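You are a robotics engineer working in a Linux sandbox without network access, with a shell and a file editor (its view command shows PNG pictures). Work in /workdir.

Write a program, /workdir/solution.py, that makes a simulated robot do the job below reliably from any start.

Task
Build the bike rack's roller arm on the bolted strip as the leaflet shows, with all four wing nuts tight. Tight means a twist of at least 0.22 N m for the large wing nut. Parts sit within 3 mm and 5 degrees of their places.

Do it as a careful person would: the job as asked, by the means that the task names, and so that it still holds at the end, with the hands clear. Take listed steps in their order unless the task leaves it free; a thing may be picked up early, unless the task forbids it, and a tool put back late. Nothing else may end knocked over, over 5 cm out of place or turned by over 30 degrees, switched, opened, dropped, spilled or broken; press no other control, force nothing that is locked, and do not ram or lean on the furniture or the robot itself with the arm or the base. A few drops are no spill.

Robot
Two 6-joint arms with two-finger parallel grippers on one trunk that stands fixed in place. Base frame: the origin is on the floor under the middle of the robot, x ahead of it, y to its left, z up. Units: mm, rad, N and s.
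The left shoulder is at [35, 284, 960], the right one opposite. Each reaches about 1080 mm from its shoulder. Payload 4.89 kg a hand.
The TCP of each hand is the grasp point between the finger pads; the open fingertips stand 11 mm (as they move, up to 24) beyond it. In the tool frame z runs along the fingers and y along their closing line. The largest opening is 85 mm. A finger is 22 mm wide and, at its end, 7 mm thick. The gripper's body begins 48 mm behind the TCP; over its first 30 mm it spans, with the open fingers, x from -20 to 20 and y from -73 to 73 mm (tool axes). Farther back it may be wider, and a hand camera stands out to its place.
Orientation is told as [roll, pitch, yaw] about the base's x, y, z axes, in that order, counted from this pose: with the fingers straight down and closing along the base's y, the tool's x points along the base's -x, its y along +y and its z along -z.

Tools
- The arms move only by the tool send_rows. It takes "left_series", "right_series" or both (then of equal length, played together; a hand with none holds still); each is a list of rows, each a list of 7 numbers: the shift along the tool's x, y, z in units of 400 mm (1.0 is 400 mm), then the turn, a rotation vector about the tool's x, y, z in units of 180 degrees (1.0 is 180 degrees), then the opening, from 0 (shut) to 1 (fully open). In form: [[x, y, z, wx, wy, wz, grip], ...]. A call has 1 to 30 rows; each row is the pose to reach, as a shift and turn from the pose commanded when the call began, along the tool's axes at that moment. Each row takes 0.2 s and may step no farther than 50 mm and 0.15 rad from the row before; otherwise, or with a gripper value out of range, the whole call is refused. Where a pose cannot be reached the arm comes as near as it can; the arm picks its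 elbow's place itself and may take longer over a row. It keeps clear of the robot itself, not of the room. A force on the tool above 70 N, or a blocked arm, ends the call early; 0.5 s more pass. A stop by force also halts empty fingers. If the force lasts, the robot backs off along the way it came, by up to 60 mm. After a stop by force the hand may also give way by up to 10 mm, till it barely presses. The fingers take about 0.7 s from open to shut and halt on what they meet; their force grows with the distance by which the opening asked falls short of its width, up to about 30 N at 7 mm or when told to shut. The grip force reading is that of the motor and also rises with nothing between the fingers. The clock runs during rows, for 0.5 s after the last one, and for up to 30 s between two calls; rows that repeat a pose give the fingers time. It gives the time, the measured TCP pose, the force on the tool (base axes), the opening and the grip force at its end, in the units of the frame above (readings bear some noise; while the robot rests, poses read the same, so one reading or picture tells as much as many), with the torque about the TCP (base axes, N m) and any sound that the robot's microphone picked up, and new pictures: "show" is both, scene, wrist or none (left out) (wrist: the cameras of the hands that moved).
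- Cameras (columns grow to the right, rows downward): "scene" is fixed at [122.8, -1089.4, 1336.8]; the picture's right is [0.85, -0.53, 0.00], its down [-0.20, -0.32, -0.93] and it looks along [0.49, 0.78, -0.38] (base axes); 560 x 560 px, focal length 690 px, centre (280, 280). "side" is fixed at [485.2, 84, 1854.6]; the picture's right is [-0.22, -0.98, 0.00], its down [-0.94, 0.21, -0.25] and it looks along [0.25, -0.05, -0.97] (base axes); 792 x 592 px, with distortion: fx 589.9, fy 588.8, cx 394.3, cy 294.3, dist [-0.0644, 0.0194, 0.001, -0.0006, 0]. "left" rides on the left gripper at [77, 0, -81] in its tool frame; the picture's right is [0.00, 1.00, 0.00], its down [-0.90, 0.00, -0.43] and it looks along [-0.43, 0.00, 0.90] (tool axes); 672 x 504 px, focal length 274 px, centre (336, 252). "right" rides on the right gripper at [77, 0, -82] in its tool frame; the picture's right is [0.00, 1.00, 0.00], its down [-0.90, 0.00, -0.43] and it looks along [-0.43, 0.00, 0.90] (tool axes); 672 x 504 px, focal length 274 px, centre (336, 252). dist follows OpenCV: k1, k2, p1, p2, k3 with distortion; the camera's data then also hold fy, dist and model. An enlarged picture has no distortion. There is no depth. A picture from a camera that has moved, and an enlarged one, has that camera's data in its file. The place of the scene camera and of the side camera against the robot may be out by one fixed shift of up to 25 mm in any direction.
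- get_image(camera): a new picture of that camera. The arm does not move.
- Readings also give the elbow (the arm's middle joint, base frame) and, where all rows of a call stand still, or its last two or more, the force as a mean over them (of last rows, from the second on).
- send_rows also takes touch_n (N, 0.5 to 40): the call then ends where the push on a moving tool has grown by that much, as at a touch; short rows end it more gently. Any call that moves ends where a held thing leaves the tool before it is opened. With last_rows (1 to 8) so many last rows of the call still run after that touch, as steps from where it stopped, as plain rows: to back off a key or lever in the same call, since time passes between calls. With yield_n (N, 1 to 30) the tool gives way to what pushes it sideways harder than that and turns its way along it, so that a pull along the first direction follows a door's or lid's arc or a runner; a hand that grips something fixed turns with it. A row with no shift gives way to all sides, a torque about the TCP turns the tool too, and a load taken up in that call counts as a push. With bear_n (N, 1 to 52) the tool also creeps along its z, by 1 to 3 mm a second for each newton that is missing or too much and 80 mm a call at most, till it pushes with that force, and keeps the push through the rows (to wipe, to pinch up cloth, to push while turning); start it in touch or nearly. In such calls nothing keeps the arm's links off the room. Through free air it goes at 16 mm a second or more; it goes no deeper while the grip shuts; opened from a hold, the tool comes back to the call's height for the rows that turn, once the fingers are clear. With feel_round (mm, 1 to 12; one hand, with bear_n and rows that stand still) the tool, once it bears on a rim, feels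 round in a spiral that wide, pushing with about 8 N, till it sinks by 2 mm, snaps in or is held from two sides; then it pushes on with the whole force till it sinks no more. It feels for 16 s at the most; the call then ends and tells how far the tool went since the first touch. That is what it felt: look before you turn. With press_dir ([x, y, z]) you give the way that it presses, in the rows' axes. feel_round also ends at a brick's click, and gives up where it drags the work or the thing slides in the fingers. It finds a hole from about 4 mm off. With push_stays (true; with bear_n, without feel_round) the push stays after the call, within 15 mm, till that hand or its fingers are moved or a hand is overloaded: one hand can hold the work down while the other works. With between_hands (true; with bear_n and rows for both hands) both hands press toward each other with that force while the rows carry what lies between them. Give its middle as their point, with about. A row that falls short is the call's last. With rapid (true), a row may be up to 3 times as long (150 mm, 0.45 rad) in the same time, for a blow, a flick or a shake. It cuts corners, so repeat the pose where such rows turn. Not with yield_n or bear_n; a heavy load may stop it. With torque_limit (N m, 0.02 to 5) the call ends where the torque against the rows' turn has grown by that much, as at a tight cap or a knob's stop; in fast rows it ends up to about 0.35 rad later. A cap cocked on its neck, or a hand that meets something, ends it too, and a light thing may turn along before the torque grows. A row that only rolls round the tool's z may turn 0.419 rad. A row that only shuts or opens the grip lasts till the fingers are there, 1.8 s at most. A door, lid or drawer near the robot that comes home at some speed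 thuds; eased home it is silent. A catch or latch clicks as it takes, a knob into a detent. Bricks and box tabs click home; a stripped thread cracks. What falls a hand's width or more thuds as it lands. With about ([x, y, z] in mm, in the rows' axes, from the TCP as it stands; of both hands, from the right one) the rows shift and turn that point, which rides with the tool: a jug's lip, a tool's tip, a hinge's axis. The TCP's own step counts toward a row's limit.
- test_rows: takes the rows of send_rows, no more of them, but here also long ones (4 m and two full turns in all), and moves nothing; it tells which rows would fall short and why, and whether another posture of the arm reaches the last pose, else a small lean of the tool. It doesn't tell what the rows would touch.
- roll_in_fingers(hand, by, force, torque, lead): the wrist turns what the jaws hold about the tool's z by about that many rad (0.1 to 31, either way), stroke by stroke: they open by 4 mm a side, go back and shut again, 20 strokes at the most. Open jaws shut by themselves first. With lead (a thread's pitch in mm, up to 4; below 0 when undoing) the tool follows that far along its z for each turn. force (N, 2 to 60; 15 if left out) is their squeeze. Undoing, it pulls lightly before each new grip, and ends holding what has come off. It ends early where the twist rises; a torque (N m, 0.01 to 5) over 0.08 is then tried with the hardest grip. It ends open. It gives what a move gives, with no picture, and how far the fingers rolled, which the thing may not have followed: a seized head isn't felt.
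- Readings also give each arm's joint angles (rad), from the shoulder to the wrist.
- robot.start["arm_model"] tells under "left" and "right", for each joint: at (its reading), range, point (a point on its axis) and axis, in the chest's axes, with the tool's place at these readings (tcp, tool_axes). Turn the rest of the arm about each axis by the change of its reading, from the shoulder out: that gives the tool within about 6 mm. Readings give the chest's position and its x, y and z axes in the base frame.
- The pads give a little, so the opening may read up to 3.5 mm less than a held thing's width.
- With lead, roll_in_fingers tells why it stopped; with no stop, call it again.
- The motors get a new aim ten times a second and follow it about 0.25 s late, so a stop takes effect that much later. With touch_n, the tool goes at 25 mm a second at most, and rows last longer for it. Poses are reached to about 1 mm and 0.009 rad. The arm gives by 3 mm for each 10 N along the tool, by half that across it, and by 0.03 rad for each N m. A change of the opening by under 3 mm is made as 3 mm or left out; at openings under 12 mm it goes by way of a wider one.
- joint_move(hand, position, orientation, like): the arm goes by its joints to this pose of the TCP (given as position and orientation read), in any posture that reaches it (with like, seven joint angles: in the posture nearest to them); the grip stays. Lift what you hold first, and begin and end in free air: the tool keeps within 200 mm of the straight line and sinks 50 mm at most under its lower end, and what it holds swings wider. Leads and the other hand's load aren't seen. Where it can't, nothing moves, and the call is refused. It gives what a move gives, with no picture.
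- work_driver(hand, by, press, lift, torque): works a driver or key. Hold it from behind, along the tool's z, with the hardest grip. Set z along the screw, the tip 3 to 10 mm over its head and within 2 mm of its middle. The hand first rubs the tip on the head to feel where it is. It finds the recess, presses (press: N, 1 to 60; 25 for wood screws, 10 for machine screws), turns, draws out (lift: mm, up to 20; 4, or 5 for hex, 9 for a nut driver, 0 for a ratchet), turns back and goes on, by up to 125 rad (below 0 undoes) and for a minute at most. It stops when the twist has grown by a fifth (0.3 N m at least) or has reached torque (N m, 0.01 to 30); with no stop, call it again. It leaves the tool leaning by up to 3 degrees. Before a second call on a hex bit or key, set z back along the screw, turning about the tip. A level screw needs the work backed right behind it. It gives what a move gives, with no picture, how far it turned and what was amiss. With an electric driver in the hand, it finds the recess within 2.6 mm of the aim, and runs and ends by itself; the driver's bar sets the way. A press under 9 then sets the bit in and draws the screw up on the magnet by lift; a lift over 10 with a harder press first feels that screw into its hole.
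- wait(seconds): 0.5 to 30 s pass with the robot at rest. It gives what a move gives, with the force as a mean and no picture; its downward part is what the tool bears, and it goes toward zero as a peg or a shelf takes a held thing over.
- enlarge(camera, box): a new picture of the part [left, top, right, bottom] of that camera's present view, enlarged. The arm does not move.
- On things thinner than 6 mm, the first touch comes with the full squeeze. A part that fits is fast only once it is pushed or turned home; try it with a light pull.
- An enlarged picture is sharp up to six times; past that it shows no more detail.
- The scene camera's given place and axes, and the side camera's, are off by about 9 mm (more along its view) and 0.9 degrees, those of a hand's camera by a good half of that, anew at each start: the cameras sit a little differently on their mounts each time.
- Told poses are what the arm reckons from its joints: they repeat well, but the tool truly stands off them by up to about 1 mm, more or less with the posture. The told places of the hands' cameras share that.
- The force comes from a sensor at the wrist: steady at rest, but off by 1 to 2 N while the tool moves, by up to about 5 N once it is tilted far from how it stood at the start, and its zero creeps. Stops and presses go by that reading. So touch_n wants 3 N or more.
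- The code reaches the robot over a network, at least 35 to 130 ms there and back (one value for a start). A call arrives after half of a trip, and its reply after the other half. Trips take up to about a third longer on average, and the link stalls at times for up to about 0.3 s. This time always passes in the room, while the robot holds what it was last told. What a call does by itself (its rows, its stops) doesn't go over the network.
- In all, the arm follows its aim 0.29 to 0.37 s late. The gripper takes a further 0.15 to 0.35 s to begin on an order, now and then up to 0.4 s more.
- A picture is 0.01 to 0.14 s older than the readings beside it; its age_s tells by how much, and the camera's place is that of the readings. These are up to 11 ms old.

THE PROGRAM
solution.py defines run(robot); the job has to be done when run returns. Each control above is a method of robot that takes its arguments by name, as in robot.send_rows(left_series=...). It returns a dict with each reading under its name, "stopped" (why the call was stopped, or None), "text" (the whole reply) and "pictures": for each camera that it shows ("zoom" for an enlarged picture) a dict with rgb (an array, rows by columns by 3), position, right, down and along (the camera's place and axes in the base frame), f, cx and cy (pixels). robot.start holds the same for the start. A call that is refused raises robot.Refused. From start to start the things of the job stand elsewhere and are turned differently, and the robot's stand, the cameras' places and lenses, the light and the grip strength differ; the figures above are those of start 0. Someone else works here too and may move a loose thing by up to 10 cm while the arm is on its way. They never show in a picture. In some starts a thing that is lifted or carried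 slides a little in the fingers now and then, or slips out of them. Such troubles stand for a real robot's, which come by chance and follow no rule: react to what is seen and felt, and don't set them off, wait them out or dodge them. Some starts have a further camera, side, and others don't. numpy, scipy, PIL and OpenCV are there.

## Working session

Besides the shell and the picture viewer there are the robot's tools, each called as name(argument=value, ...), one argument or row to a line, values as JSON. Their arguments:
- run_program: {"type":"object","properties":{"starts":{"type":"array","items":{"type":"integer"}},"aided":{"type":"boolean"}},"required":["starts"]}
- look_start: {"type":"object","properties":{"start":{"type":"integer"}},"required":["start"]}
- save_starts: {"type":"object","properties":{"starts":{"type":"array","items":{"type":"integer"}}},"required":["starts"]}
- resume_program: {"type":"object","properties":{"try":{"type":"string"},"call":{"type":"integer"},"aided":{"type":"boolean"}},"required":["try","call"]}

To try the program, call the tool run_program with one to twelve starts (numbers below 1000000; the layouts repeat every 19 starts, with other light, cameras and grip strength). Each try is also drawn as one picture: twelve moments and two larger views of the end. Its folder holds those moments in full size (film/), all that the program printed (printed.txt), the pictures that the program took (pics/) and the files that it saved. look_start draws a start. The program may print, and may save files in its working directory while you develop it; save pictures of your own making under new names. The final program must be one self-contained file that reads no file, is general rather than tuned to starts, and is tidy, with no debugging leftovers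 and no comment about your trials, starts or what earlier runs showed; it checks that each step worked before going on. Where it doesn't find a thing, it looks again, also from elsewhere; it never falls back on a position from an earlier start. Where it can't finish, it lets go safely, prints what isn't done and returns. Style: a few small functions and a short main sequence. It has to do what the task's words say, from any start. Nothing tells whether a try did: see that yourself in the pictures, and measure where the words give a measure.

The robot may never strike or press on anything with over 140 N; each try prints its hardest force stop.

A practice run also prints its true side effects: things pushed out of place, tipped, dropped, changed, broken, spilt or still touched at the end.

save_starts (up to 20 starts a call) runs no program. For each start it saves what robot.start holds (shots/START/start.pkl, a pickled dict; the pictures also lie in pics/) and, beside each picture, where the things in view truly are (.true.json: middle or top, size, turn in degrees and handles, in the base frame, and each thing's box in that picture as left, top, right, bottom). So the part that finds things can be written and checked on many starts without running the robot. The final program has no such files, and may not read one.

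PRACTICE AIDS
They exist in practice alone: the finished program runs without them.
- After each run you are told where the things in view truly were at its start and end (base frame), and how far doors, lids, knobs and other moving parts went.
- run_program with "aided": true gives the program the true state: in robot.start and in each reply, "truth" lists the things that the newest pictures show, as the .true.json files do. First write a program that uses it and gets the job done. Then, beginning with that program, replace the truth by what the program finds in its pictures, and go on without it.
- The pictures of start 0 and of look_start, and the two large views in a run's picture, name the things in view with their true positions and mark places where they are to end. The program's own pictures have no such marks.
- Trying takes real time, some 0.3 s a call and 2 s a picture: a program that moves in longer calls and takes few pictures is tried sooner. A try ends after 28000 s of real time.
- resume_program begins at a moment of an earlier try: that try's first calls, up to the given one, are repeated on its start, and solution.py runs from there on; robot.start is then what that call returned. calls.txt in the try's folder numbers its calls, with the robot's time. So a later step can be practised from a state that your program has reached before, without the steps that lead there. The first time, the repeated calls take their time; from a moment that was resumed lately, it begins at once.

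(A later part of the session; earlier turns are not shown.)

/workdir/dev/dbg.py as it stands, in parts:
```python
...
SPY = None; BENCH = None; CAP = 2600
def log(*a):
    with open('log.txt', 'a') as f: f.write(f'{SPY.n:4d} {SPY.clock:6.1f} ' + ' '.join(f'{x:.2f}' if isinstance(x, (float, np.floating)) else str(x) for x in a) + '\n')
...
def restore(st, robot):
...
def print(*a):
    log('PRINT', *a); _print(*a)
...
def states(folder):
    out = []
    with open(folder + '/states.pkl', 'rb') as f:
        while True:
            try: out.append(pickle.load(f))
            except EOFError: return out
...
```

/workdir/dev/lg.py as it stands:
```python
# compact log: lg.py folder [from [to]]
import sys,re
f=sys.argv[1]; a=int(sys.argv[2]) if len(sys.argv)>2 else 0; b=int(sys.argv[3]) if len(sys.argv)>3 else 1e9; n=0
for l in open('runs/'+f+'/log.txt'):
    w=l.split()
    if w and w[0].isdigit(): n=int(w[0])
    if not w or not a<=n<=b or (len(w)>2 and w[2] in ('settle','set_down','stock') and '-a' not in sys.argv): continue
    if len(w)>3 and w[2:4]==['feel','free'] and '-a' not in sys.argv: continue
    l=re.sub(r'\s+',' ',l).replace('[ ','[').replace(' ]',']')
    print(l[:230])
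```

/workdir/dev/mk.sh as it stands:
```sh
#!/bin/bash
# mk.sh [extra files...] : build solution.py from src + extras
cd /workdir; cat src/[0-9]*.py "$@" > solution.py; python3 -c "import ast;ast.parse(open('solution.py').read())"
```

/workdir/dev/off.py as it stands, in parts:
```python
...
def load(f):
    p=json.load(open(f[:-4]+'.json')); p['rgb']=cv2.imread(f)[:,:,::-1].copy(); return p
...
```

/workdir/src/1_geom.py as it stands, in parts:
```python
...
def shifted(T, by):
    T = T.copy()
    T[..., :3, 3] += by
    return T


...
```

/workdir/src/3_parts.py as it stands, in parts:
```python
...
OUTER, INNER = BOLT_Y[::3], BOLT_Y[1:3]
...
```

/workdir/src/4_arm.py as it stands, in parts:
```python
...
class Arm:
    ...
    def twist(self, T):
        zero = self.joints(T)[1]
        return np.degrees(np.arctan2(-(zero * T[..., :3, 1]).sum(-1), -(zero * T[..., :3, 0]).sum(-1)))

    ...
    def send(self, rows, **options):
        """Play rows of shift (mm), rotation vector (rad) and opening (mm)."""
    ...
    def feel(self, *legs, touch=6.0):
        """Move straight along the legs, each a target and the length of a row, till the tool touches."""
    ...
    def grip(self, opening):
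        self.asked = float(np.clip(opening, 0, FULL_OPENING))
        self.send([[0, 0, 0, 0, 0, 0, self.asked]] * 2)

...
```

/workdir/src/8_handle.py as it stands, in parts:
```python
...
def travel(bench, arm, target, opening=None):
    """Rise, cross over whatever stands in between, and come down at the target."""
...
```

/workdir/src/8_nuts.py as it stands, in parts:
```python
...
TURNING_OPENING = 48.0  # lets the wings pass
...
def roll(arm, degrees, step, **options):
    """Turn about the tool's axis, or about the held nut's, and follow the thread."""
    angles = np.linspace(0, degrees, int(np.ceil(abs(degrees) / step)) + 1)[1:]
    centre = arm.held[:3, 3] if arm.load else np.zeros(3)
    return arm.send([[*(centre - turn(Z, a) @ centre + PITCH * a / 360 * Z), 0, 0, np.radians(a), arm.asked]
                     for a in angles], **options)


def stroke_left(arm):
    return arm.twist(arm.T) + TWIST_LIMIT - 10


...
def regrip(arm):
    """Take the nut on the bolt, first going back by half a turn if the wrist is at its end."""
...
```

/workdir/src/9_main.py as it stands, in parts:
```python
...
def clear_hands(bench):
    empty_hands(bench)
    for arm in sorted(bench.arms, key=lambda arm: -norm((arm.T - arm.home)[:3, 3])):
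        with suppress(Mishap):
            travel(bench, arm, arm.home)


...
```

View /workdir/runs/018_start5/film.png

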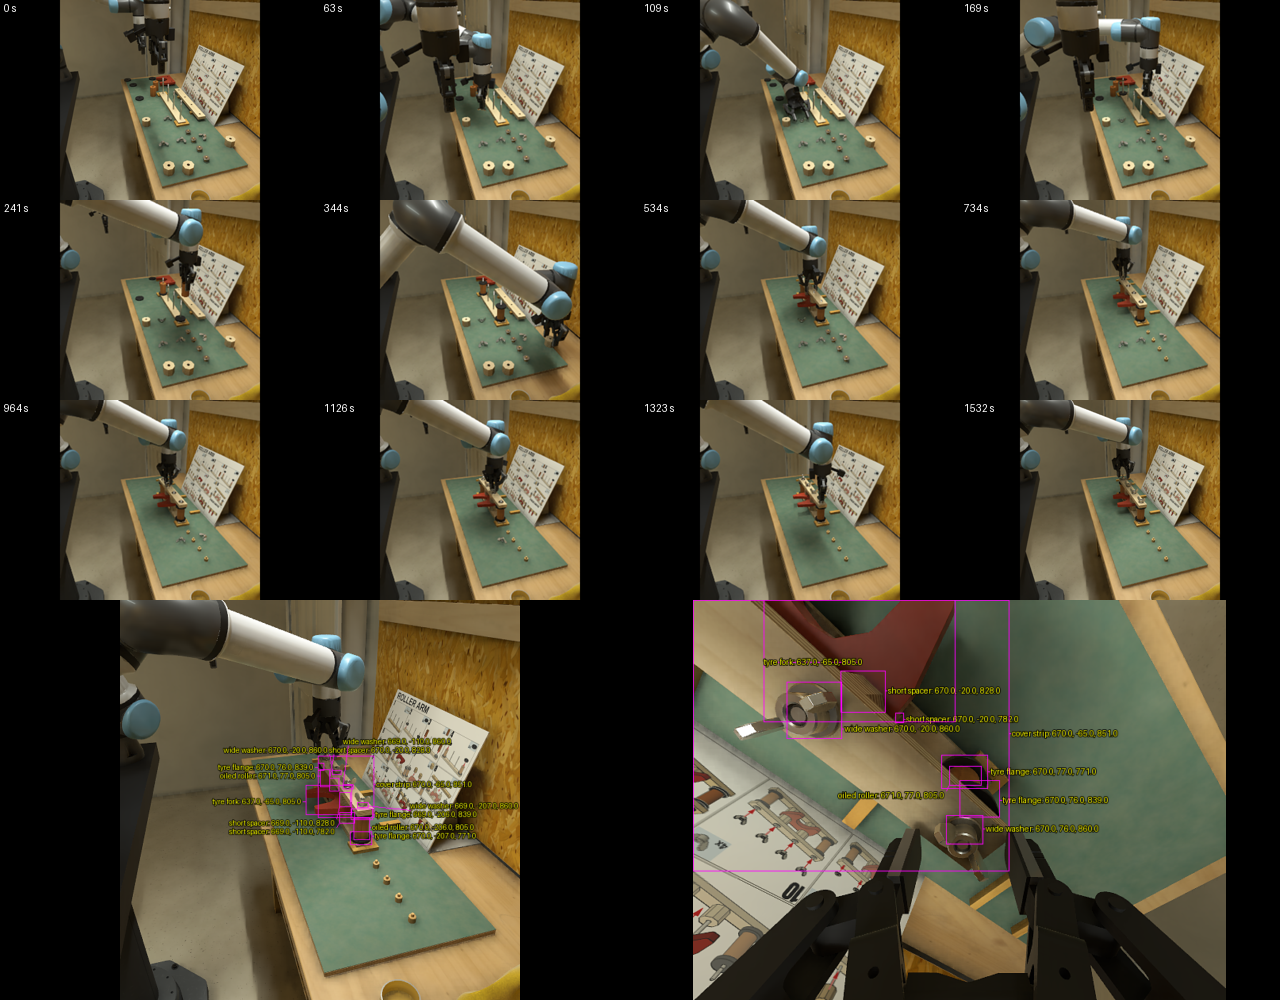

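```bash
cd /workdir
grep "seat 20" runs/018_start5/log.txt; cat > dev/res.py <<'EOF'

# resume helper
def resumed(robot, folder, call, tag):
    global BENCH
    st = [s for s in states('/workdir/runs/' + folder) if s['call'] == call and s['tag'] == tag][0]
    robot.n = call; BENCH = restore(st, robot); return BENCH
EOF
cat > dev/x3.py <<'EOF'
def _run(robot):
    b = resumed(robot, '018_start5', CALL, 'try')
    for arm, tool in b.screwed[::-1][:3]:
        log('=== seat 21 strip'); travel(b, arm, shifted(tool, 30 * Z), TURNING_OPENING); arm.feel((tool, 4)); total = 0
        while total < 150:
            if arm.asked or stroke_left(arm) < 10: regrip(arm)
            roll(arm, 3, 3); total += 3
            if arm.moment[2] > 1.45: break
        arm.grip(TURNING_OPENING)
    clear_hands(b)
EOF
C=$(grep "seat 20" runs/018_start5/log.txt | head -1 | awk '{print $1}'); echo "CALL = $C" > tmp/call.py; bash dev/mk.sh dev/dbg.py dev/res.py tmp/call.py dev/x3.py; cat tmp/call.py
```

```text
 647 1461.1 === seat 20 try [  0.8 141.9 137.5]
 653 1475.9 === seat 20 try [  0.5  44.8 136.3]
 659 1490.1 === seat 20 try [  0.3 -44.8 137.4]
 668 1503.3 === seat 20 try [   0.2 -141.8  136.7]
CALL = 647
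```

resume_program(
  try="018_start5",
  call=647,
)

```text
start 5: the program ran to its end; ended at 1578 s after 93 calls; force stops 0; side effects: none; picture: runs/019_start5/film.png
truly, at the start (base frame, mm): tyre flange middle [499.0, 384.0, 756.0], turned 123.0 degrees; tyre flange middle [528.0, 81.0, 756.0], turned -171.0 degrees; oiled roller middle [649.0, 167.0, 782.0], turned 37.0 degrees; tyre flange middle [674.0, 358.0, 756.0], turned -166.0 degrees; tyre flange middle [523.0, 284.0, 756.0], turned 11.0 degrees; oiled roller middle [614.0, 98.0, 782.0], turned 26.0 degrees; short spacer middle [510.0, -184.0, 767.0], turned -59.0 degrees; short spacer middle [801.0, -414.0, 767.0], turned -45.0 degrees; short spacer middle [523.0, -476.0, 767.0], turned 87.0 degrees; short spacer middle [587.0, -492.0, 767.0], turned 56.0 degrees; tyre fork middle [742.0, 265.0, 771.0], turned -90.0 degrees; cover strip middle [770.0, -65.0, 771.0], turned -90.0 degrees; wide washer middle [670.0, -300.0, 765.0], turned -90.0 degrees; wide washer middle [670.0, -355.0, 765.0], turned -90.0 degrees; wide washer middle [670.0, -410.0, 765.0], turned -90.0 degrees; wide washer middle [670.0, -465.0, 765.0], turned -90.0 degrees
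truly, at the end (base frame, mm): tyre flange middle [670.0, 77.0, 771.0], turned 88.0 degrees; tyre flange middle [670.0, 77.0, 839.0], turned 175.0 degrees; oiled roller middle [670.0, -206.0, 805.0], turned -28.0 degrees; tyre flange middle [669.0, -206.0, 839.0], turned 179.0 degrees; tyre flange middle [669.0, -207.0, 771.0], turned -13.0 degrees; oiled roller middle [671.0, 77.0, 805.0], turned 19.0 degrees; short spacer middle [670.0, -20.0, 828.0], turned -46.0 degrees; short spacer middle [670.0, -20.0, 782.0], turned -1.0 degrees; short spacer middle [669.0, -110.0, 828.0], turned 90.0 degrees; short spacer middle [669.0, -110.0, 782.0], turned 89.0 degrees; tyre fork middle [637.0, -65.0, 805.0], turned -90.0 degrees; cover strip middle [670.0, -65.0, 851.0], turned -91.0 degrees; wide washer middle [669.0, -206.0, 860.0], turned -179.0 degrees; wide washer middle [669.0, -110.0, 860.0], turned -92.0 degrees; wide washer middle [670.0, 76.0, 860.0], turned -72.0 degrees; wide washer middle [670.0, -20.0, 860.0], turned -71.0 degrees
```

```bash
cd /workdir; cat > dev/cv.py <<'EOF'
import sys
for l in open('runs/'+sys.argv[1]+'/log.txt'):
    w=l.split()
    if len(w)<3: continue
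    if w[2]=='roll': print(f'{float(w[6]):.0f}:{w[-3]}'+(f'(w{float(w[-1]):.1f})' if float(w[-1])>16.9 else '')+('S' if w[4]=='STOPPED' else ''),end=' ')
    elif w[2] in('===','SOUND','PRINT','STOP','tighten','Traceback'): print('\n'+' '.join(w[:14]))
EOF
python3 dev/cv.py 019_start5
```

```text
647 0.0 === seat 21 strip
-87:0.42 -90:0.45 -93:0.46 -96:0.49 -99:0.53 -102:0.54 -104:0.54 -107:0.51 -110:0.65 -113:0.70 -116:0.75 -119:0.78 -122:0.74 -125:0.73 -128:0.82 -131:0.80 -134:0.92 -137:0.97 -140:0.90 -143:1.02(w17.3) -146:0.96(w17.3) -149:1.06(w17.3) -152:1.09(w17.3) 26:1.11(w17.3) 22:1.22(w17.3) 20:1.21(w17.3) 17:1.23(w17.3) 14:1.29(w17.3) 11:1.32(w17.3) 8:1.40(w17.3) 5:1.43(w17.7) 2:1.45(w17.7) -1:1.52(w17.7) 
686 1507.1 === seat 21 strip
-70:0.29 -73:0.36 -76:0.38 -79:0.43 -82:0.46 -85:0.55 -88:0.60 -91:0.65 -94:0.65 -97:0.73 -100:0.79 -103:0.80 -105:0.87 -108:0.96 -111:0.95 -114:1.00 -117:1.15(w17.3) -120:1.19(w17.3) -123:1.16(w17.3) -126:1.26(w17.3) -129:1.38(w17.7) -132:1.32(w17.7) -135:1.27(w18.0) -138:1.51(w18.7) 
715 1541.3 === seat 21 strip
-75:0.69 -78:0.84 -81:0.93 -84:0.91 -87:0.95 -90:1.01 -92:1.03 -96:1.10 -98:1.15(w17.3) -101:1.11(w17.3) -104:1.20(w17.3) -107:1.22(w17.3) -110:1.30(w17.7) -113:1.32(w17.7) -116:1.31(w17.7) -119:1.38(w17.7) -122:1.42(w17.7) -125:1.51(w18.0) 
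```

```bash
cd /workdir
python3 -c "
import json,glob
d=json.load(open(glob.glob('/workdir/shots/5/pics/*scene*.true.json')[0])); print(d.keys()); print(d['things'][:2])"
cat > dev/x4.py <<'EOF'
TOTAL = [0, 0, 0, 0]
def heights(robot):
    r = robot.get_image(camera='scene'); t = r.get('truth') or {}
    things = t if isinstance(t, list) else t.get('things', t)
    log('PRINT', ' '.join(f"{x['name'].split()[-1][:2]}{x['centre'][1]:.0f}:{x['centre'][2]}" for x in things if 'centre' in x and x['centre'][2] > 820))
def work(b, i, degrees, step, limit=9):
    arm, tool = b.screwed[i]; log('=== nut', i, degrees, 'from', TOTAL[i])
    travel(b, arm, shifted(tool, 30 * Z), TURNING_OPENING); arm.feel((tool, 4)); arm.grip(0); done = 0; s = np.sign(degrees)
    while done < abs(degrees):
        if s * arm.twist(arm.T) - step < -165:
            back = [[0, 0, 0, 0, 0, -s * k * np.pi / 8, TURNING_OPENING] for k in range(9)]; arm.send(back + [back[-1][:6] + [0]])
        roll(arm, s * step, 5); done += step; TOTAL[i] += s * step
        if s > 0 and arm.moment[2] > limit: break
    arm.grip(TURNING_OPENING); b.screwed[i] = (arm, arm.T); log('PRINT total', TOTAL[i])
    try: heights(SPY)
    except Exception as e: log('PRINT', repr(e)[:100])
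def _run(robot):
    b = resumed(robot, '018_start5', 647, 'try')
    try: heights(SPY)
    except Exception as e: log('PRINT', repr(e)[:100])
    for i in (3, 2, 1): work(b, i, -180, 30)
    work(b, 0, -240, 30)
    work(b, 1, 330, 10, 0.9)
    work(b, 0, 330, 10, 0.9)
EOF
bash dev/mk.sh dev/dbg.py dev/res.py dev/x4.py
```

```text
dict_keys(['time_s', 'things'])
[{'name': 'tyre flange', 'centre': [499.0, 384.0, 756.0], 'size': [50.0, 50.0, 8.0], 'yaw': 123.0, 'tilt': 0, 'foot_top_z': [752.0, 760.0], 'box': [179, 219, 199, 229]}, {'name': 'tyre flange', 'centre': [528.0, 81.0, 756.0], 'size': [50.0, 50.0, 8.0], 'yaw': -171.0, 'tilt': 0, 'foot_top_z': [752.0, 760.0], 'box': [211, 268, 235, 282]}]
```

resume_program(
  try="018_start5",
  call=647,
  aided=true,
)

```text
start 5: the program ran to its end; ended at 1670 s after 120 calls; force stops 0; side effects: none; picture: runs/020_start5/film.png
truly, at the start (base frame, mm): tyre flange middle [499.0, 384.0, 756.0], turned 123.0 degrees; tyre flange middle [528.0, 81.0, 756.0], turned -171.0 degrees; oiled roller middle [649.0, 167.0, 782.0], turned 37.0 degrees; tyre flange middle [674.0, 358.0, 756.0], turned -166.0 degrees; tyre flange middle [523.0, 284.0, 756.0], turned 11.0 degrees; oiled roller middle [614.0, 98.0, 782.0], turned 26.0 degrees; short spacer middle [510.0, -184.0, 767.0], turned -59.0 degrees; short spacer middle [801.0, -414.0, 767.0], turned -45.0 degrees; short spacer middle [523.0, -476.0, 767.0], turned 87.0 degrees; short spacer middle [587.0, -492.0, 767.0], turned 56.0 degrees; tyre fork middle [742.0, 265.0, 771.0], turned -90.0 degrees; cover strip middle [770.0, -65.0, 771.0], turned -90.0 degrees; wide washer middle [670.0, -300.0, 765.0], turned -90.0 degrees; wide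 washer middle [670.0, -355.0, 765.0], turned -90.0 degrees; wide washer middle [670.0, -410.0, 765.0], turned -90.0 degrees; wide washer middle [670.0, -465.0, 765.0], turned -90.0 degrees
truly, at the end (base frame, mm): tyre flange middle [670.0, 77.0, 771.0], turned 88.0 degrees; tyre flange middle [670.0, 77.0, 839.0], turned 175.0 degrees; oiled roller middle [670.0, -206.0, 805.0], turned -28.0 degrees; tyre flange middle [669.0, -206.0, 839.0], turned 179.0 degrees; tyre flange middle [670.0, -206.0, 771.0], turned -13.0 degrees; oiled roller middle [671.0, 78.0, 805.0], turned 19.0 degrees; short spacer middle [670.0, -20.0, 828.0], turned -45.0 degrees; short spacer middle [670.0, -19.0, 782.0], turned -1.0 degrees; short spacer middle [669.0, -109.0, 829.0], turned 90.0 degrees; short spacer middle [669.0, -110.0, 782.0], turned 89.0 degrees; tyre fork middle [637.0, -64.0, 805.0], turned -90.0 degrees; cover strip middle [670.0, -65.0, 851.0], turned -90.0 degrees; wide washer middle [669.0, -206.0, 861.0], turned -178.0 degrees; wide washer middle [669.0, -109.0, 861.0], turned -92.0 degrees; wide washer middle [670.0, 77.0, 860.0], turned -72.0 degrees; wide washer middle [670.0, -20.0, 860.0], turned -71.0 degrees
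```

```bash
cd /workdir; python3 dev/cv.py 020_start5
```

```text
648 0.0 PRINT fl76:839.0 fl-207:839.0 sp-20:828.0 sp-110:828.0 st-66:851.0 wa-207:860.0 wa-110:860.0 wa76:860.0 wa-20:860.0

648 0.0 === nut 3 -180 from 0
-55:-0.07 -25:0.02 6:0.01 36:0.02 66:0.01 96:0.00 
659 1482.0 PRINT total -180

660 1482.0 PRINT fl76:839.0 fl-207:839.0 sp-21:828.0 sp-110:828.0 st-66:851.0 wa-207:860.0 wa-110:860.0 wa76:860.0 wa-21:860.0

660 1482.0 === nut 2 -180 from 0
-39:-0.09 -8:-0.02 22:0.01 52:-0.03 82:0.01 112:0.00 
672 1510.0 PRINT total -180

673 1510.0 PRINT fl77:839.0 fl-206:839.0 sp-20:828.0 sp-110:828.0 st-65:851.0 wa-206:861.0 wa-110:860.0 wa76:860.0 wa-20:860.0

673 1510.0 === nut 1 -180 from 0
-44:-0.08 -13:0.00 16:0.01 47:0.00 76:0.02 106:0.02 
685 1538.5 PRINT total -180

686 1538.5 PRINT fl76:839.0 fl-207:839.0 sp-20:828.0 sp-110:829.0 st-65:851.0 wa-206:861.0 wa-110:861.0 wa76:860.0 wa-20:860.0

686 1538.5 === nut 0 -240 from 0
56:-0.11 86:-0.23 116:-0.04 146:-0.03 -4:0.00 26:-0.03 56:-0.01 86:0.01 
700 1570.5 PRINT total -240

701 1570.5 PRINT fl77:839.0 fl-206:839.0 sp-20:828.0 sp-109:828.0 st-65:851.0 wa-206:860.0 wa-110:860.0 wa76:860.0 wa-20:860.0

701 1570.5 === nut 1 330 from -180
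97:0.07 86:0.07 77:0.10 67:0.07 56:0.08 46:0.06 37:0.07 27:0.07 17:0.07 7:0.10 -4:0.10 -14:0.09 -24:0.08 -33:0.12 -43:0.18 -53:0.22 -63:0.30 -73:0.40 -83:0.53 -92:0.65 -102:0.79 -112:0.80 -122:1.08(w17.3) 
729 1609.0 PRINT total 50

730 1609.0 PRINT fl77:839.0 fl-206:839.0 sp-20:828.0 sp-109:828.0 st-65:851.0 wa-206:860.0 wa-109:860.0 wa76:860.0 wa-20:860.0

730 1609.0 === nut 0 330 from -240
76:0.07 66:0.06 56:0.06 46:0.07 36:0.07 26:0.05 16:0.06 6:0.06 -4:0.09 -14:0.08 -24:0.02 -34:0.10 -44:0.10 -53:0.17 -63:0.19 -73:0.23 -83:0.28 -93:0.30 -104:0.16 -113:0.34 -123:0.22 -134:0.15 -144:0.01 -153:0.15 -163:0.48 7:0.56 -3:0.69 -12:0.85 -22:0.97 
766 1670.3 PRINT total 50

767 1670.3 PRINT fl77:839.0 fl-206:839.0 sp-20:828.0 sp-109:829.0 st-65:851.0 wa-206:861.0 wa-109:861.0 wa77:860.0 wa-20:860.0
```

```bash
cd /workdir
python3 -c "
import json,glob
d=json.load(open(glob.glob('/workdir/shots/5/pics/*scene*.true.json')[0])); print({t['name']:(t['size'],t['foot_top_z']) for t in d['things']})"
python3 dev/sum.py runs/018_start7 | cut -c1-250;  python3 dev/lg.py 018_start7 88 140 -a | cut -c1-250 | head -16; python3 dev/lg.py 018_start14 | grep -B16 "could not be lined" | cut -c1-140; grep -B3 -A3 "fell short" runs/018_start17/log.txt | cut -c1-150
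```

```text
{'tyre flange': ([50.0, 50.0, 8.0], [752.0, 760.0]), 'oiled roller': ([35.0, 33.0, 60.0], [752.0, 812.0]), 'short spacer': ([37.0, 37.0, 31.0], [752.0, 783.0]), 'tyre fork': ([132.0, 104.0, 15.0], [764.0, 779.0]), 'cover strip': ([333.0, 38.0, 15.0], [764.0, 779.0]), 'wide washer': ([24.0, 23.0, 3.0], [764.0, 767.0])}
runs/018_start7 * * 
0fl@14/19 Lflt1 l.71 l.77 w+0.0 h.81 b.77 T48.4 T48. T48.3 T48.3 s.81 
1fl@34/83 Lflt10 l.80 l.82 w+0.0 h.77 b.84 s.86 
2ro@51/120 Lrot0 l.11 <the roller is not where it was.> * Lrot0 l.59 l.64 w-1.2 h.45! b.72 h.73 b.83 s.68 
3ro@78/163 Rrot15 l.59 l.66 w-0.5 h.73 b.83 T3.7 s.73 
4fl@97/210 Lflt0 l.70 l.74 w-0.4 h.82 b.75 T14.3 s.84 
5fl@115/247 Lflt13 l.67 l.62 w-1.5 <heard: thud> <the flange left the fingers.> * Lflt59 l.53 replan Lflt60 l.64 replan <no flange can be taken.> <no flange can be taken.> <no flange can be taken.> <Not done: no flange could be put on. S> END
 89 194.6 hold True tight 0.73 broad 0.73 d[0.7 -0. -1.3] a[0.2 -0.7 0.1] w 34.00 
 89 194.6 bolts 0.83 d[-0.3 -0.8 0.] a[-0. -0. 0.] total d[-0.5 0.6 -0.1] a[-0. -0. 0.] 
 93 199.6 settle 3 [-0.3 -0.1 -0.1] 0.51 
 95 208.1 feel touch left [-0.1 -0.4 3.7] F [0. 0.1 2.1] 
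 97 209.6 seated 0 0.73 d[0.2 -0.1 1.6] a[-0.2 -0.2 -0.1] 
 97 209.6 === seat 4 flange [141.5 83.] cpu 28 
 97 209.6 pick flange left cost 1 tilt 0 twist 7 open 64 grasp 0 
 101 222.2 locate flange 26 0.70 d[-0. 1. -0.7] a[0.1 0.6 -0.1] at [-11.2 390.1 3.6] r-0 e90 
 102 226.4 feel free left [0. 0.3 0.2] F [-0.4 0.7 1.] 
 103 226.4 locate flange 7 0.74 d[0.4 0.3 -0.4] a[0. -0.4 -1.1] at [-10.8 390.4 3.2] r-0 e90 
 104 227.6 settle 1 [-0.3 -0.1 0.2] 0.49 
 105 229.8 shut 49.60 F [-0.4 0.1 0.3] 
 105 229.8 picked True w 49.60 of 50 
 107 234.0 hold True tight 0.82 broad 0.82 d[0.1 0. -0.1] a[0. 0.1 0.] w 49.60 
 107 234.0 bolts 0.75 d[0.5 1.3 -0.] a[-0. -0. -0.] total d[0.1 1.9 -0.1] a[-0. -0. 0.] 
 111 238.9 settle 3 [-0.1 -0.2 0.4] 0.23 
 548 1188.6 feel touch left [-0.1 0.6 4.2] F [1.9 0.8 3.4] 
 551 1191.5 locate nut 20 0.77 d[1.2 -6.4 0.3] a[-0.2 0.4 -2.6] at [-104.9 -130.8 11.3] r0 e90 
 551 1191.5 pick nut right cost 36 tilt 0 twist 13 open 30 grasp 0 
 554 1199.2 locate nut 26 0.76 d[0.2 -0.1 0.2] a[0.3 -1.4 -0.3] at [-104.7 -130.9 11.4] r-1 e89 
 556 1203.5 locate nut 7 0.72 d[0.4 0.1 -0.5] a[0.1 0.8 0.1] at [-104.3 -130.8 10.9] r-0 e90 
 560 1208.5 shut 16.80 F [0.5 -0.5 0.3] 
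 560 1208.5 picked True w 16.80 of 16.50 
 563 1217.2 hold True tight 0.48 broad 0.58 d[-1.4 0.4 1.3] a[2.5 0.3 -2.1] w 16.80 
 563 1217.2 bolts 0.39 d[0. 0. 0.] a[0. 0. 0.] total d[0.1 -0.1 -0.3] a[-0. -0. -0.2] 
 565 1219.2 hold True tight 0.60 broad 0.64 d[0.1 0.1 -0.1] a[0.4 0.4 -0.6] w 16.80 
 565 1219.2 bolts 0.44 d[0. 0. 0.] a[0. 0. 0.] total d[0.1 -0.1 -0.3] a[-0. -0. -0.2] 
 567 1220.5 hold True tight 0.60 broad 0.60 d[0. -0. 0.] a[0.2 -0.8 -0.1] w 16.80 
 567 1220.5 bolts 0.28 d[0. 0. 0.] a[0. 0. 0.] total d[0.1 -0.1 -0.3] a[-0. -0. -0.2] 
 569 1221.9 hold True tight 0.60 broad 0.57 d[-0. -0.1 0.] a[-0. -0.1 -0.2] w 16.80 
 569 1221.9 bolts 0.38 d[0. 0. 0.] a[0. 0. 0.] total d[0.1 -0.1 -0.3] a[-0. -0. -0.2] 
 569 1221.9 started held [-0.5 -0.2 29.5] tilt 3.11 
 569 1221.9 PRINT Trying again: the nut could not be lined up with its bolt. 
 662 1483.0    roll 3 - tw -148.4 [  0.7 142.  135.7] F [-0.4  4.   1.4] M 0.60 w 16.00
 662 1483.0   tighten True by 1.7 calls 2 M 0.60 zero 0.02
 663 1485.2 === seat 20 try [ -0.2  44.1 136.2]
 665 1494.5 PRINT Not done: the arm fell short. Still to do: checking the wing nuts.
 665 1494.5 === seat 21 strip
 669 1506.5    feel free left [0.7 0.3 0.4] F [0.3 0.4 0.3] 
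 671 1509.0    roll 3 - tw -148.5 [  0.9 142.  136.4] F [1.5 2.5 0.1] M 0.57 w 16.00
```

View /workdir/runs/018_start7/film.png

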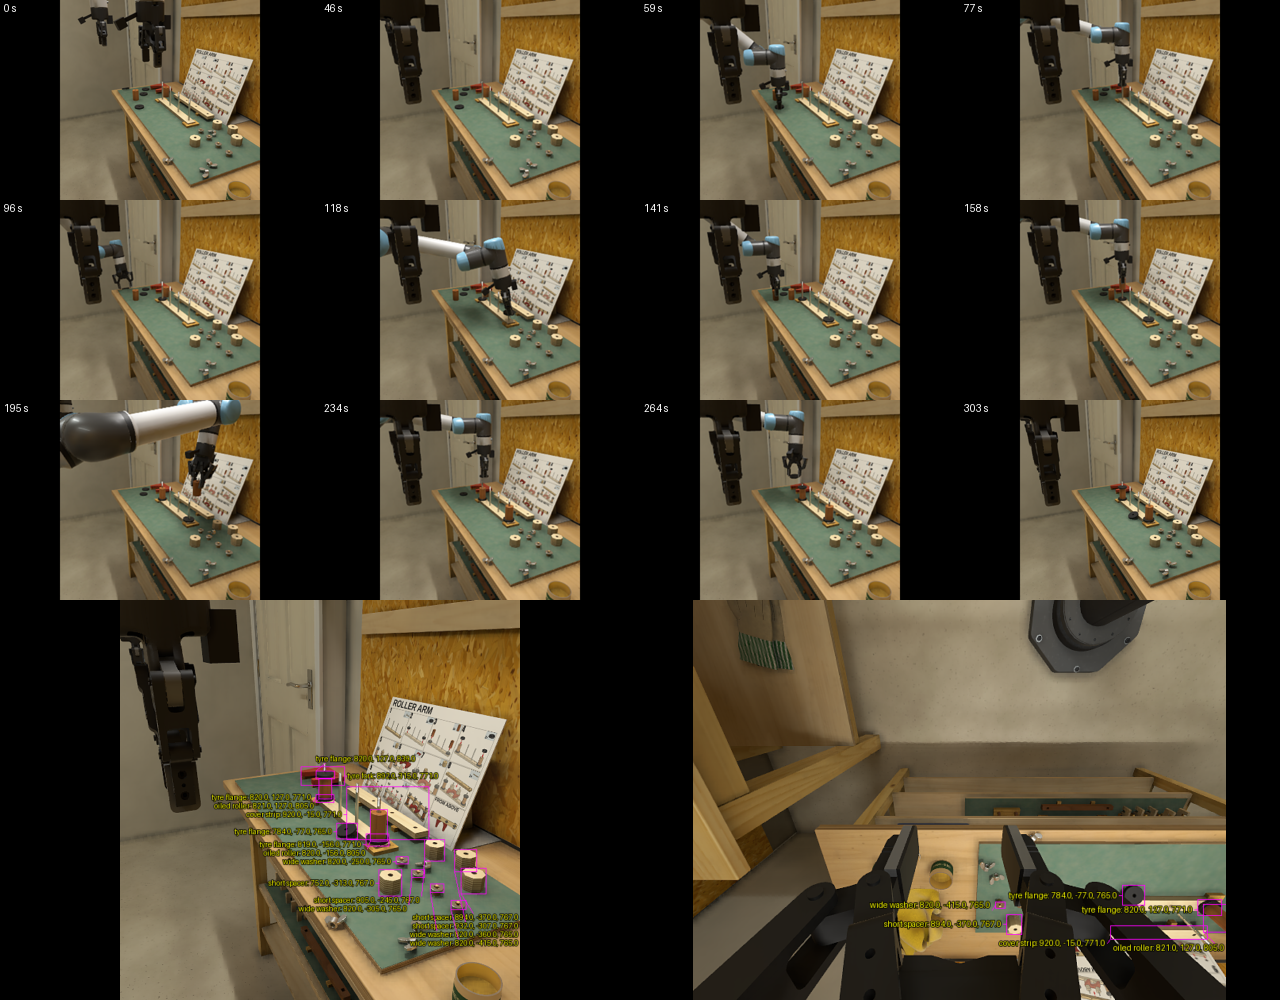

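```bash
cd /workdir; wc -l src/*; cat dev/mk.sh
```

```text
   77 src/1_geom.py
  226 src/2_edges.py
   88 src/3_parts.py
  244 src/4_arm.py
   93 src/5_bench.py
  159 src/6_find.py
  241 src/7_plan.py
  306 src/8_handle.py
   89 src/8_nuts.py
   67 src/9_main.py
 1590 total
#!/bin/bash
# mk.sh [extra files...] : build solution.py from src + extras
cd /workdir; cat src/[0-9]*.py "$@" > solution.py; python3 -c "import ast;ast.parse(open('solution.py').read())"
```

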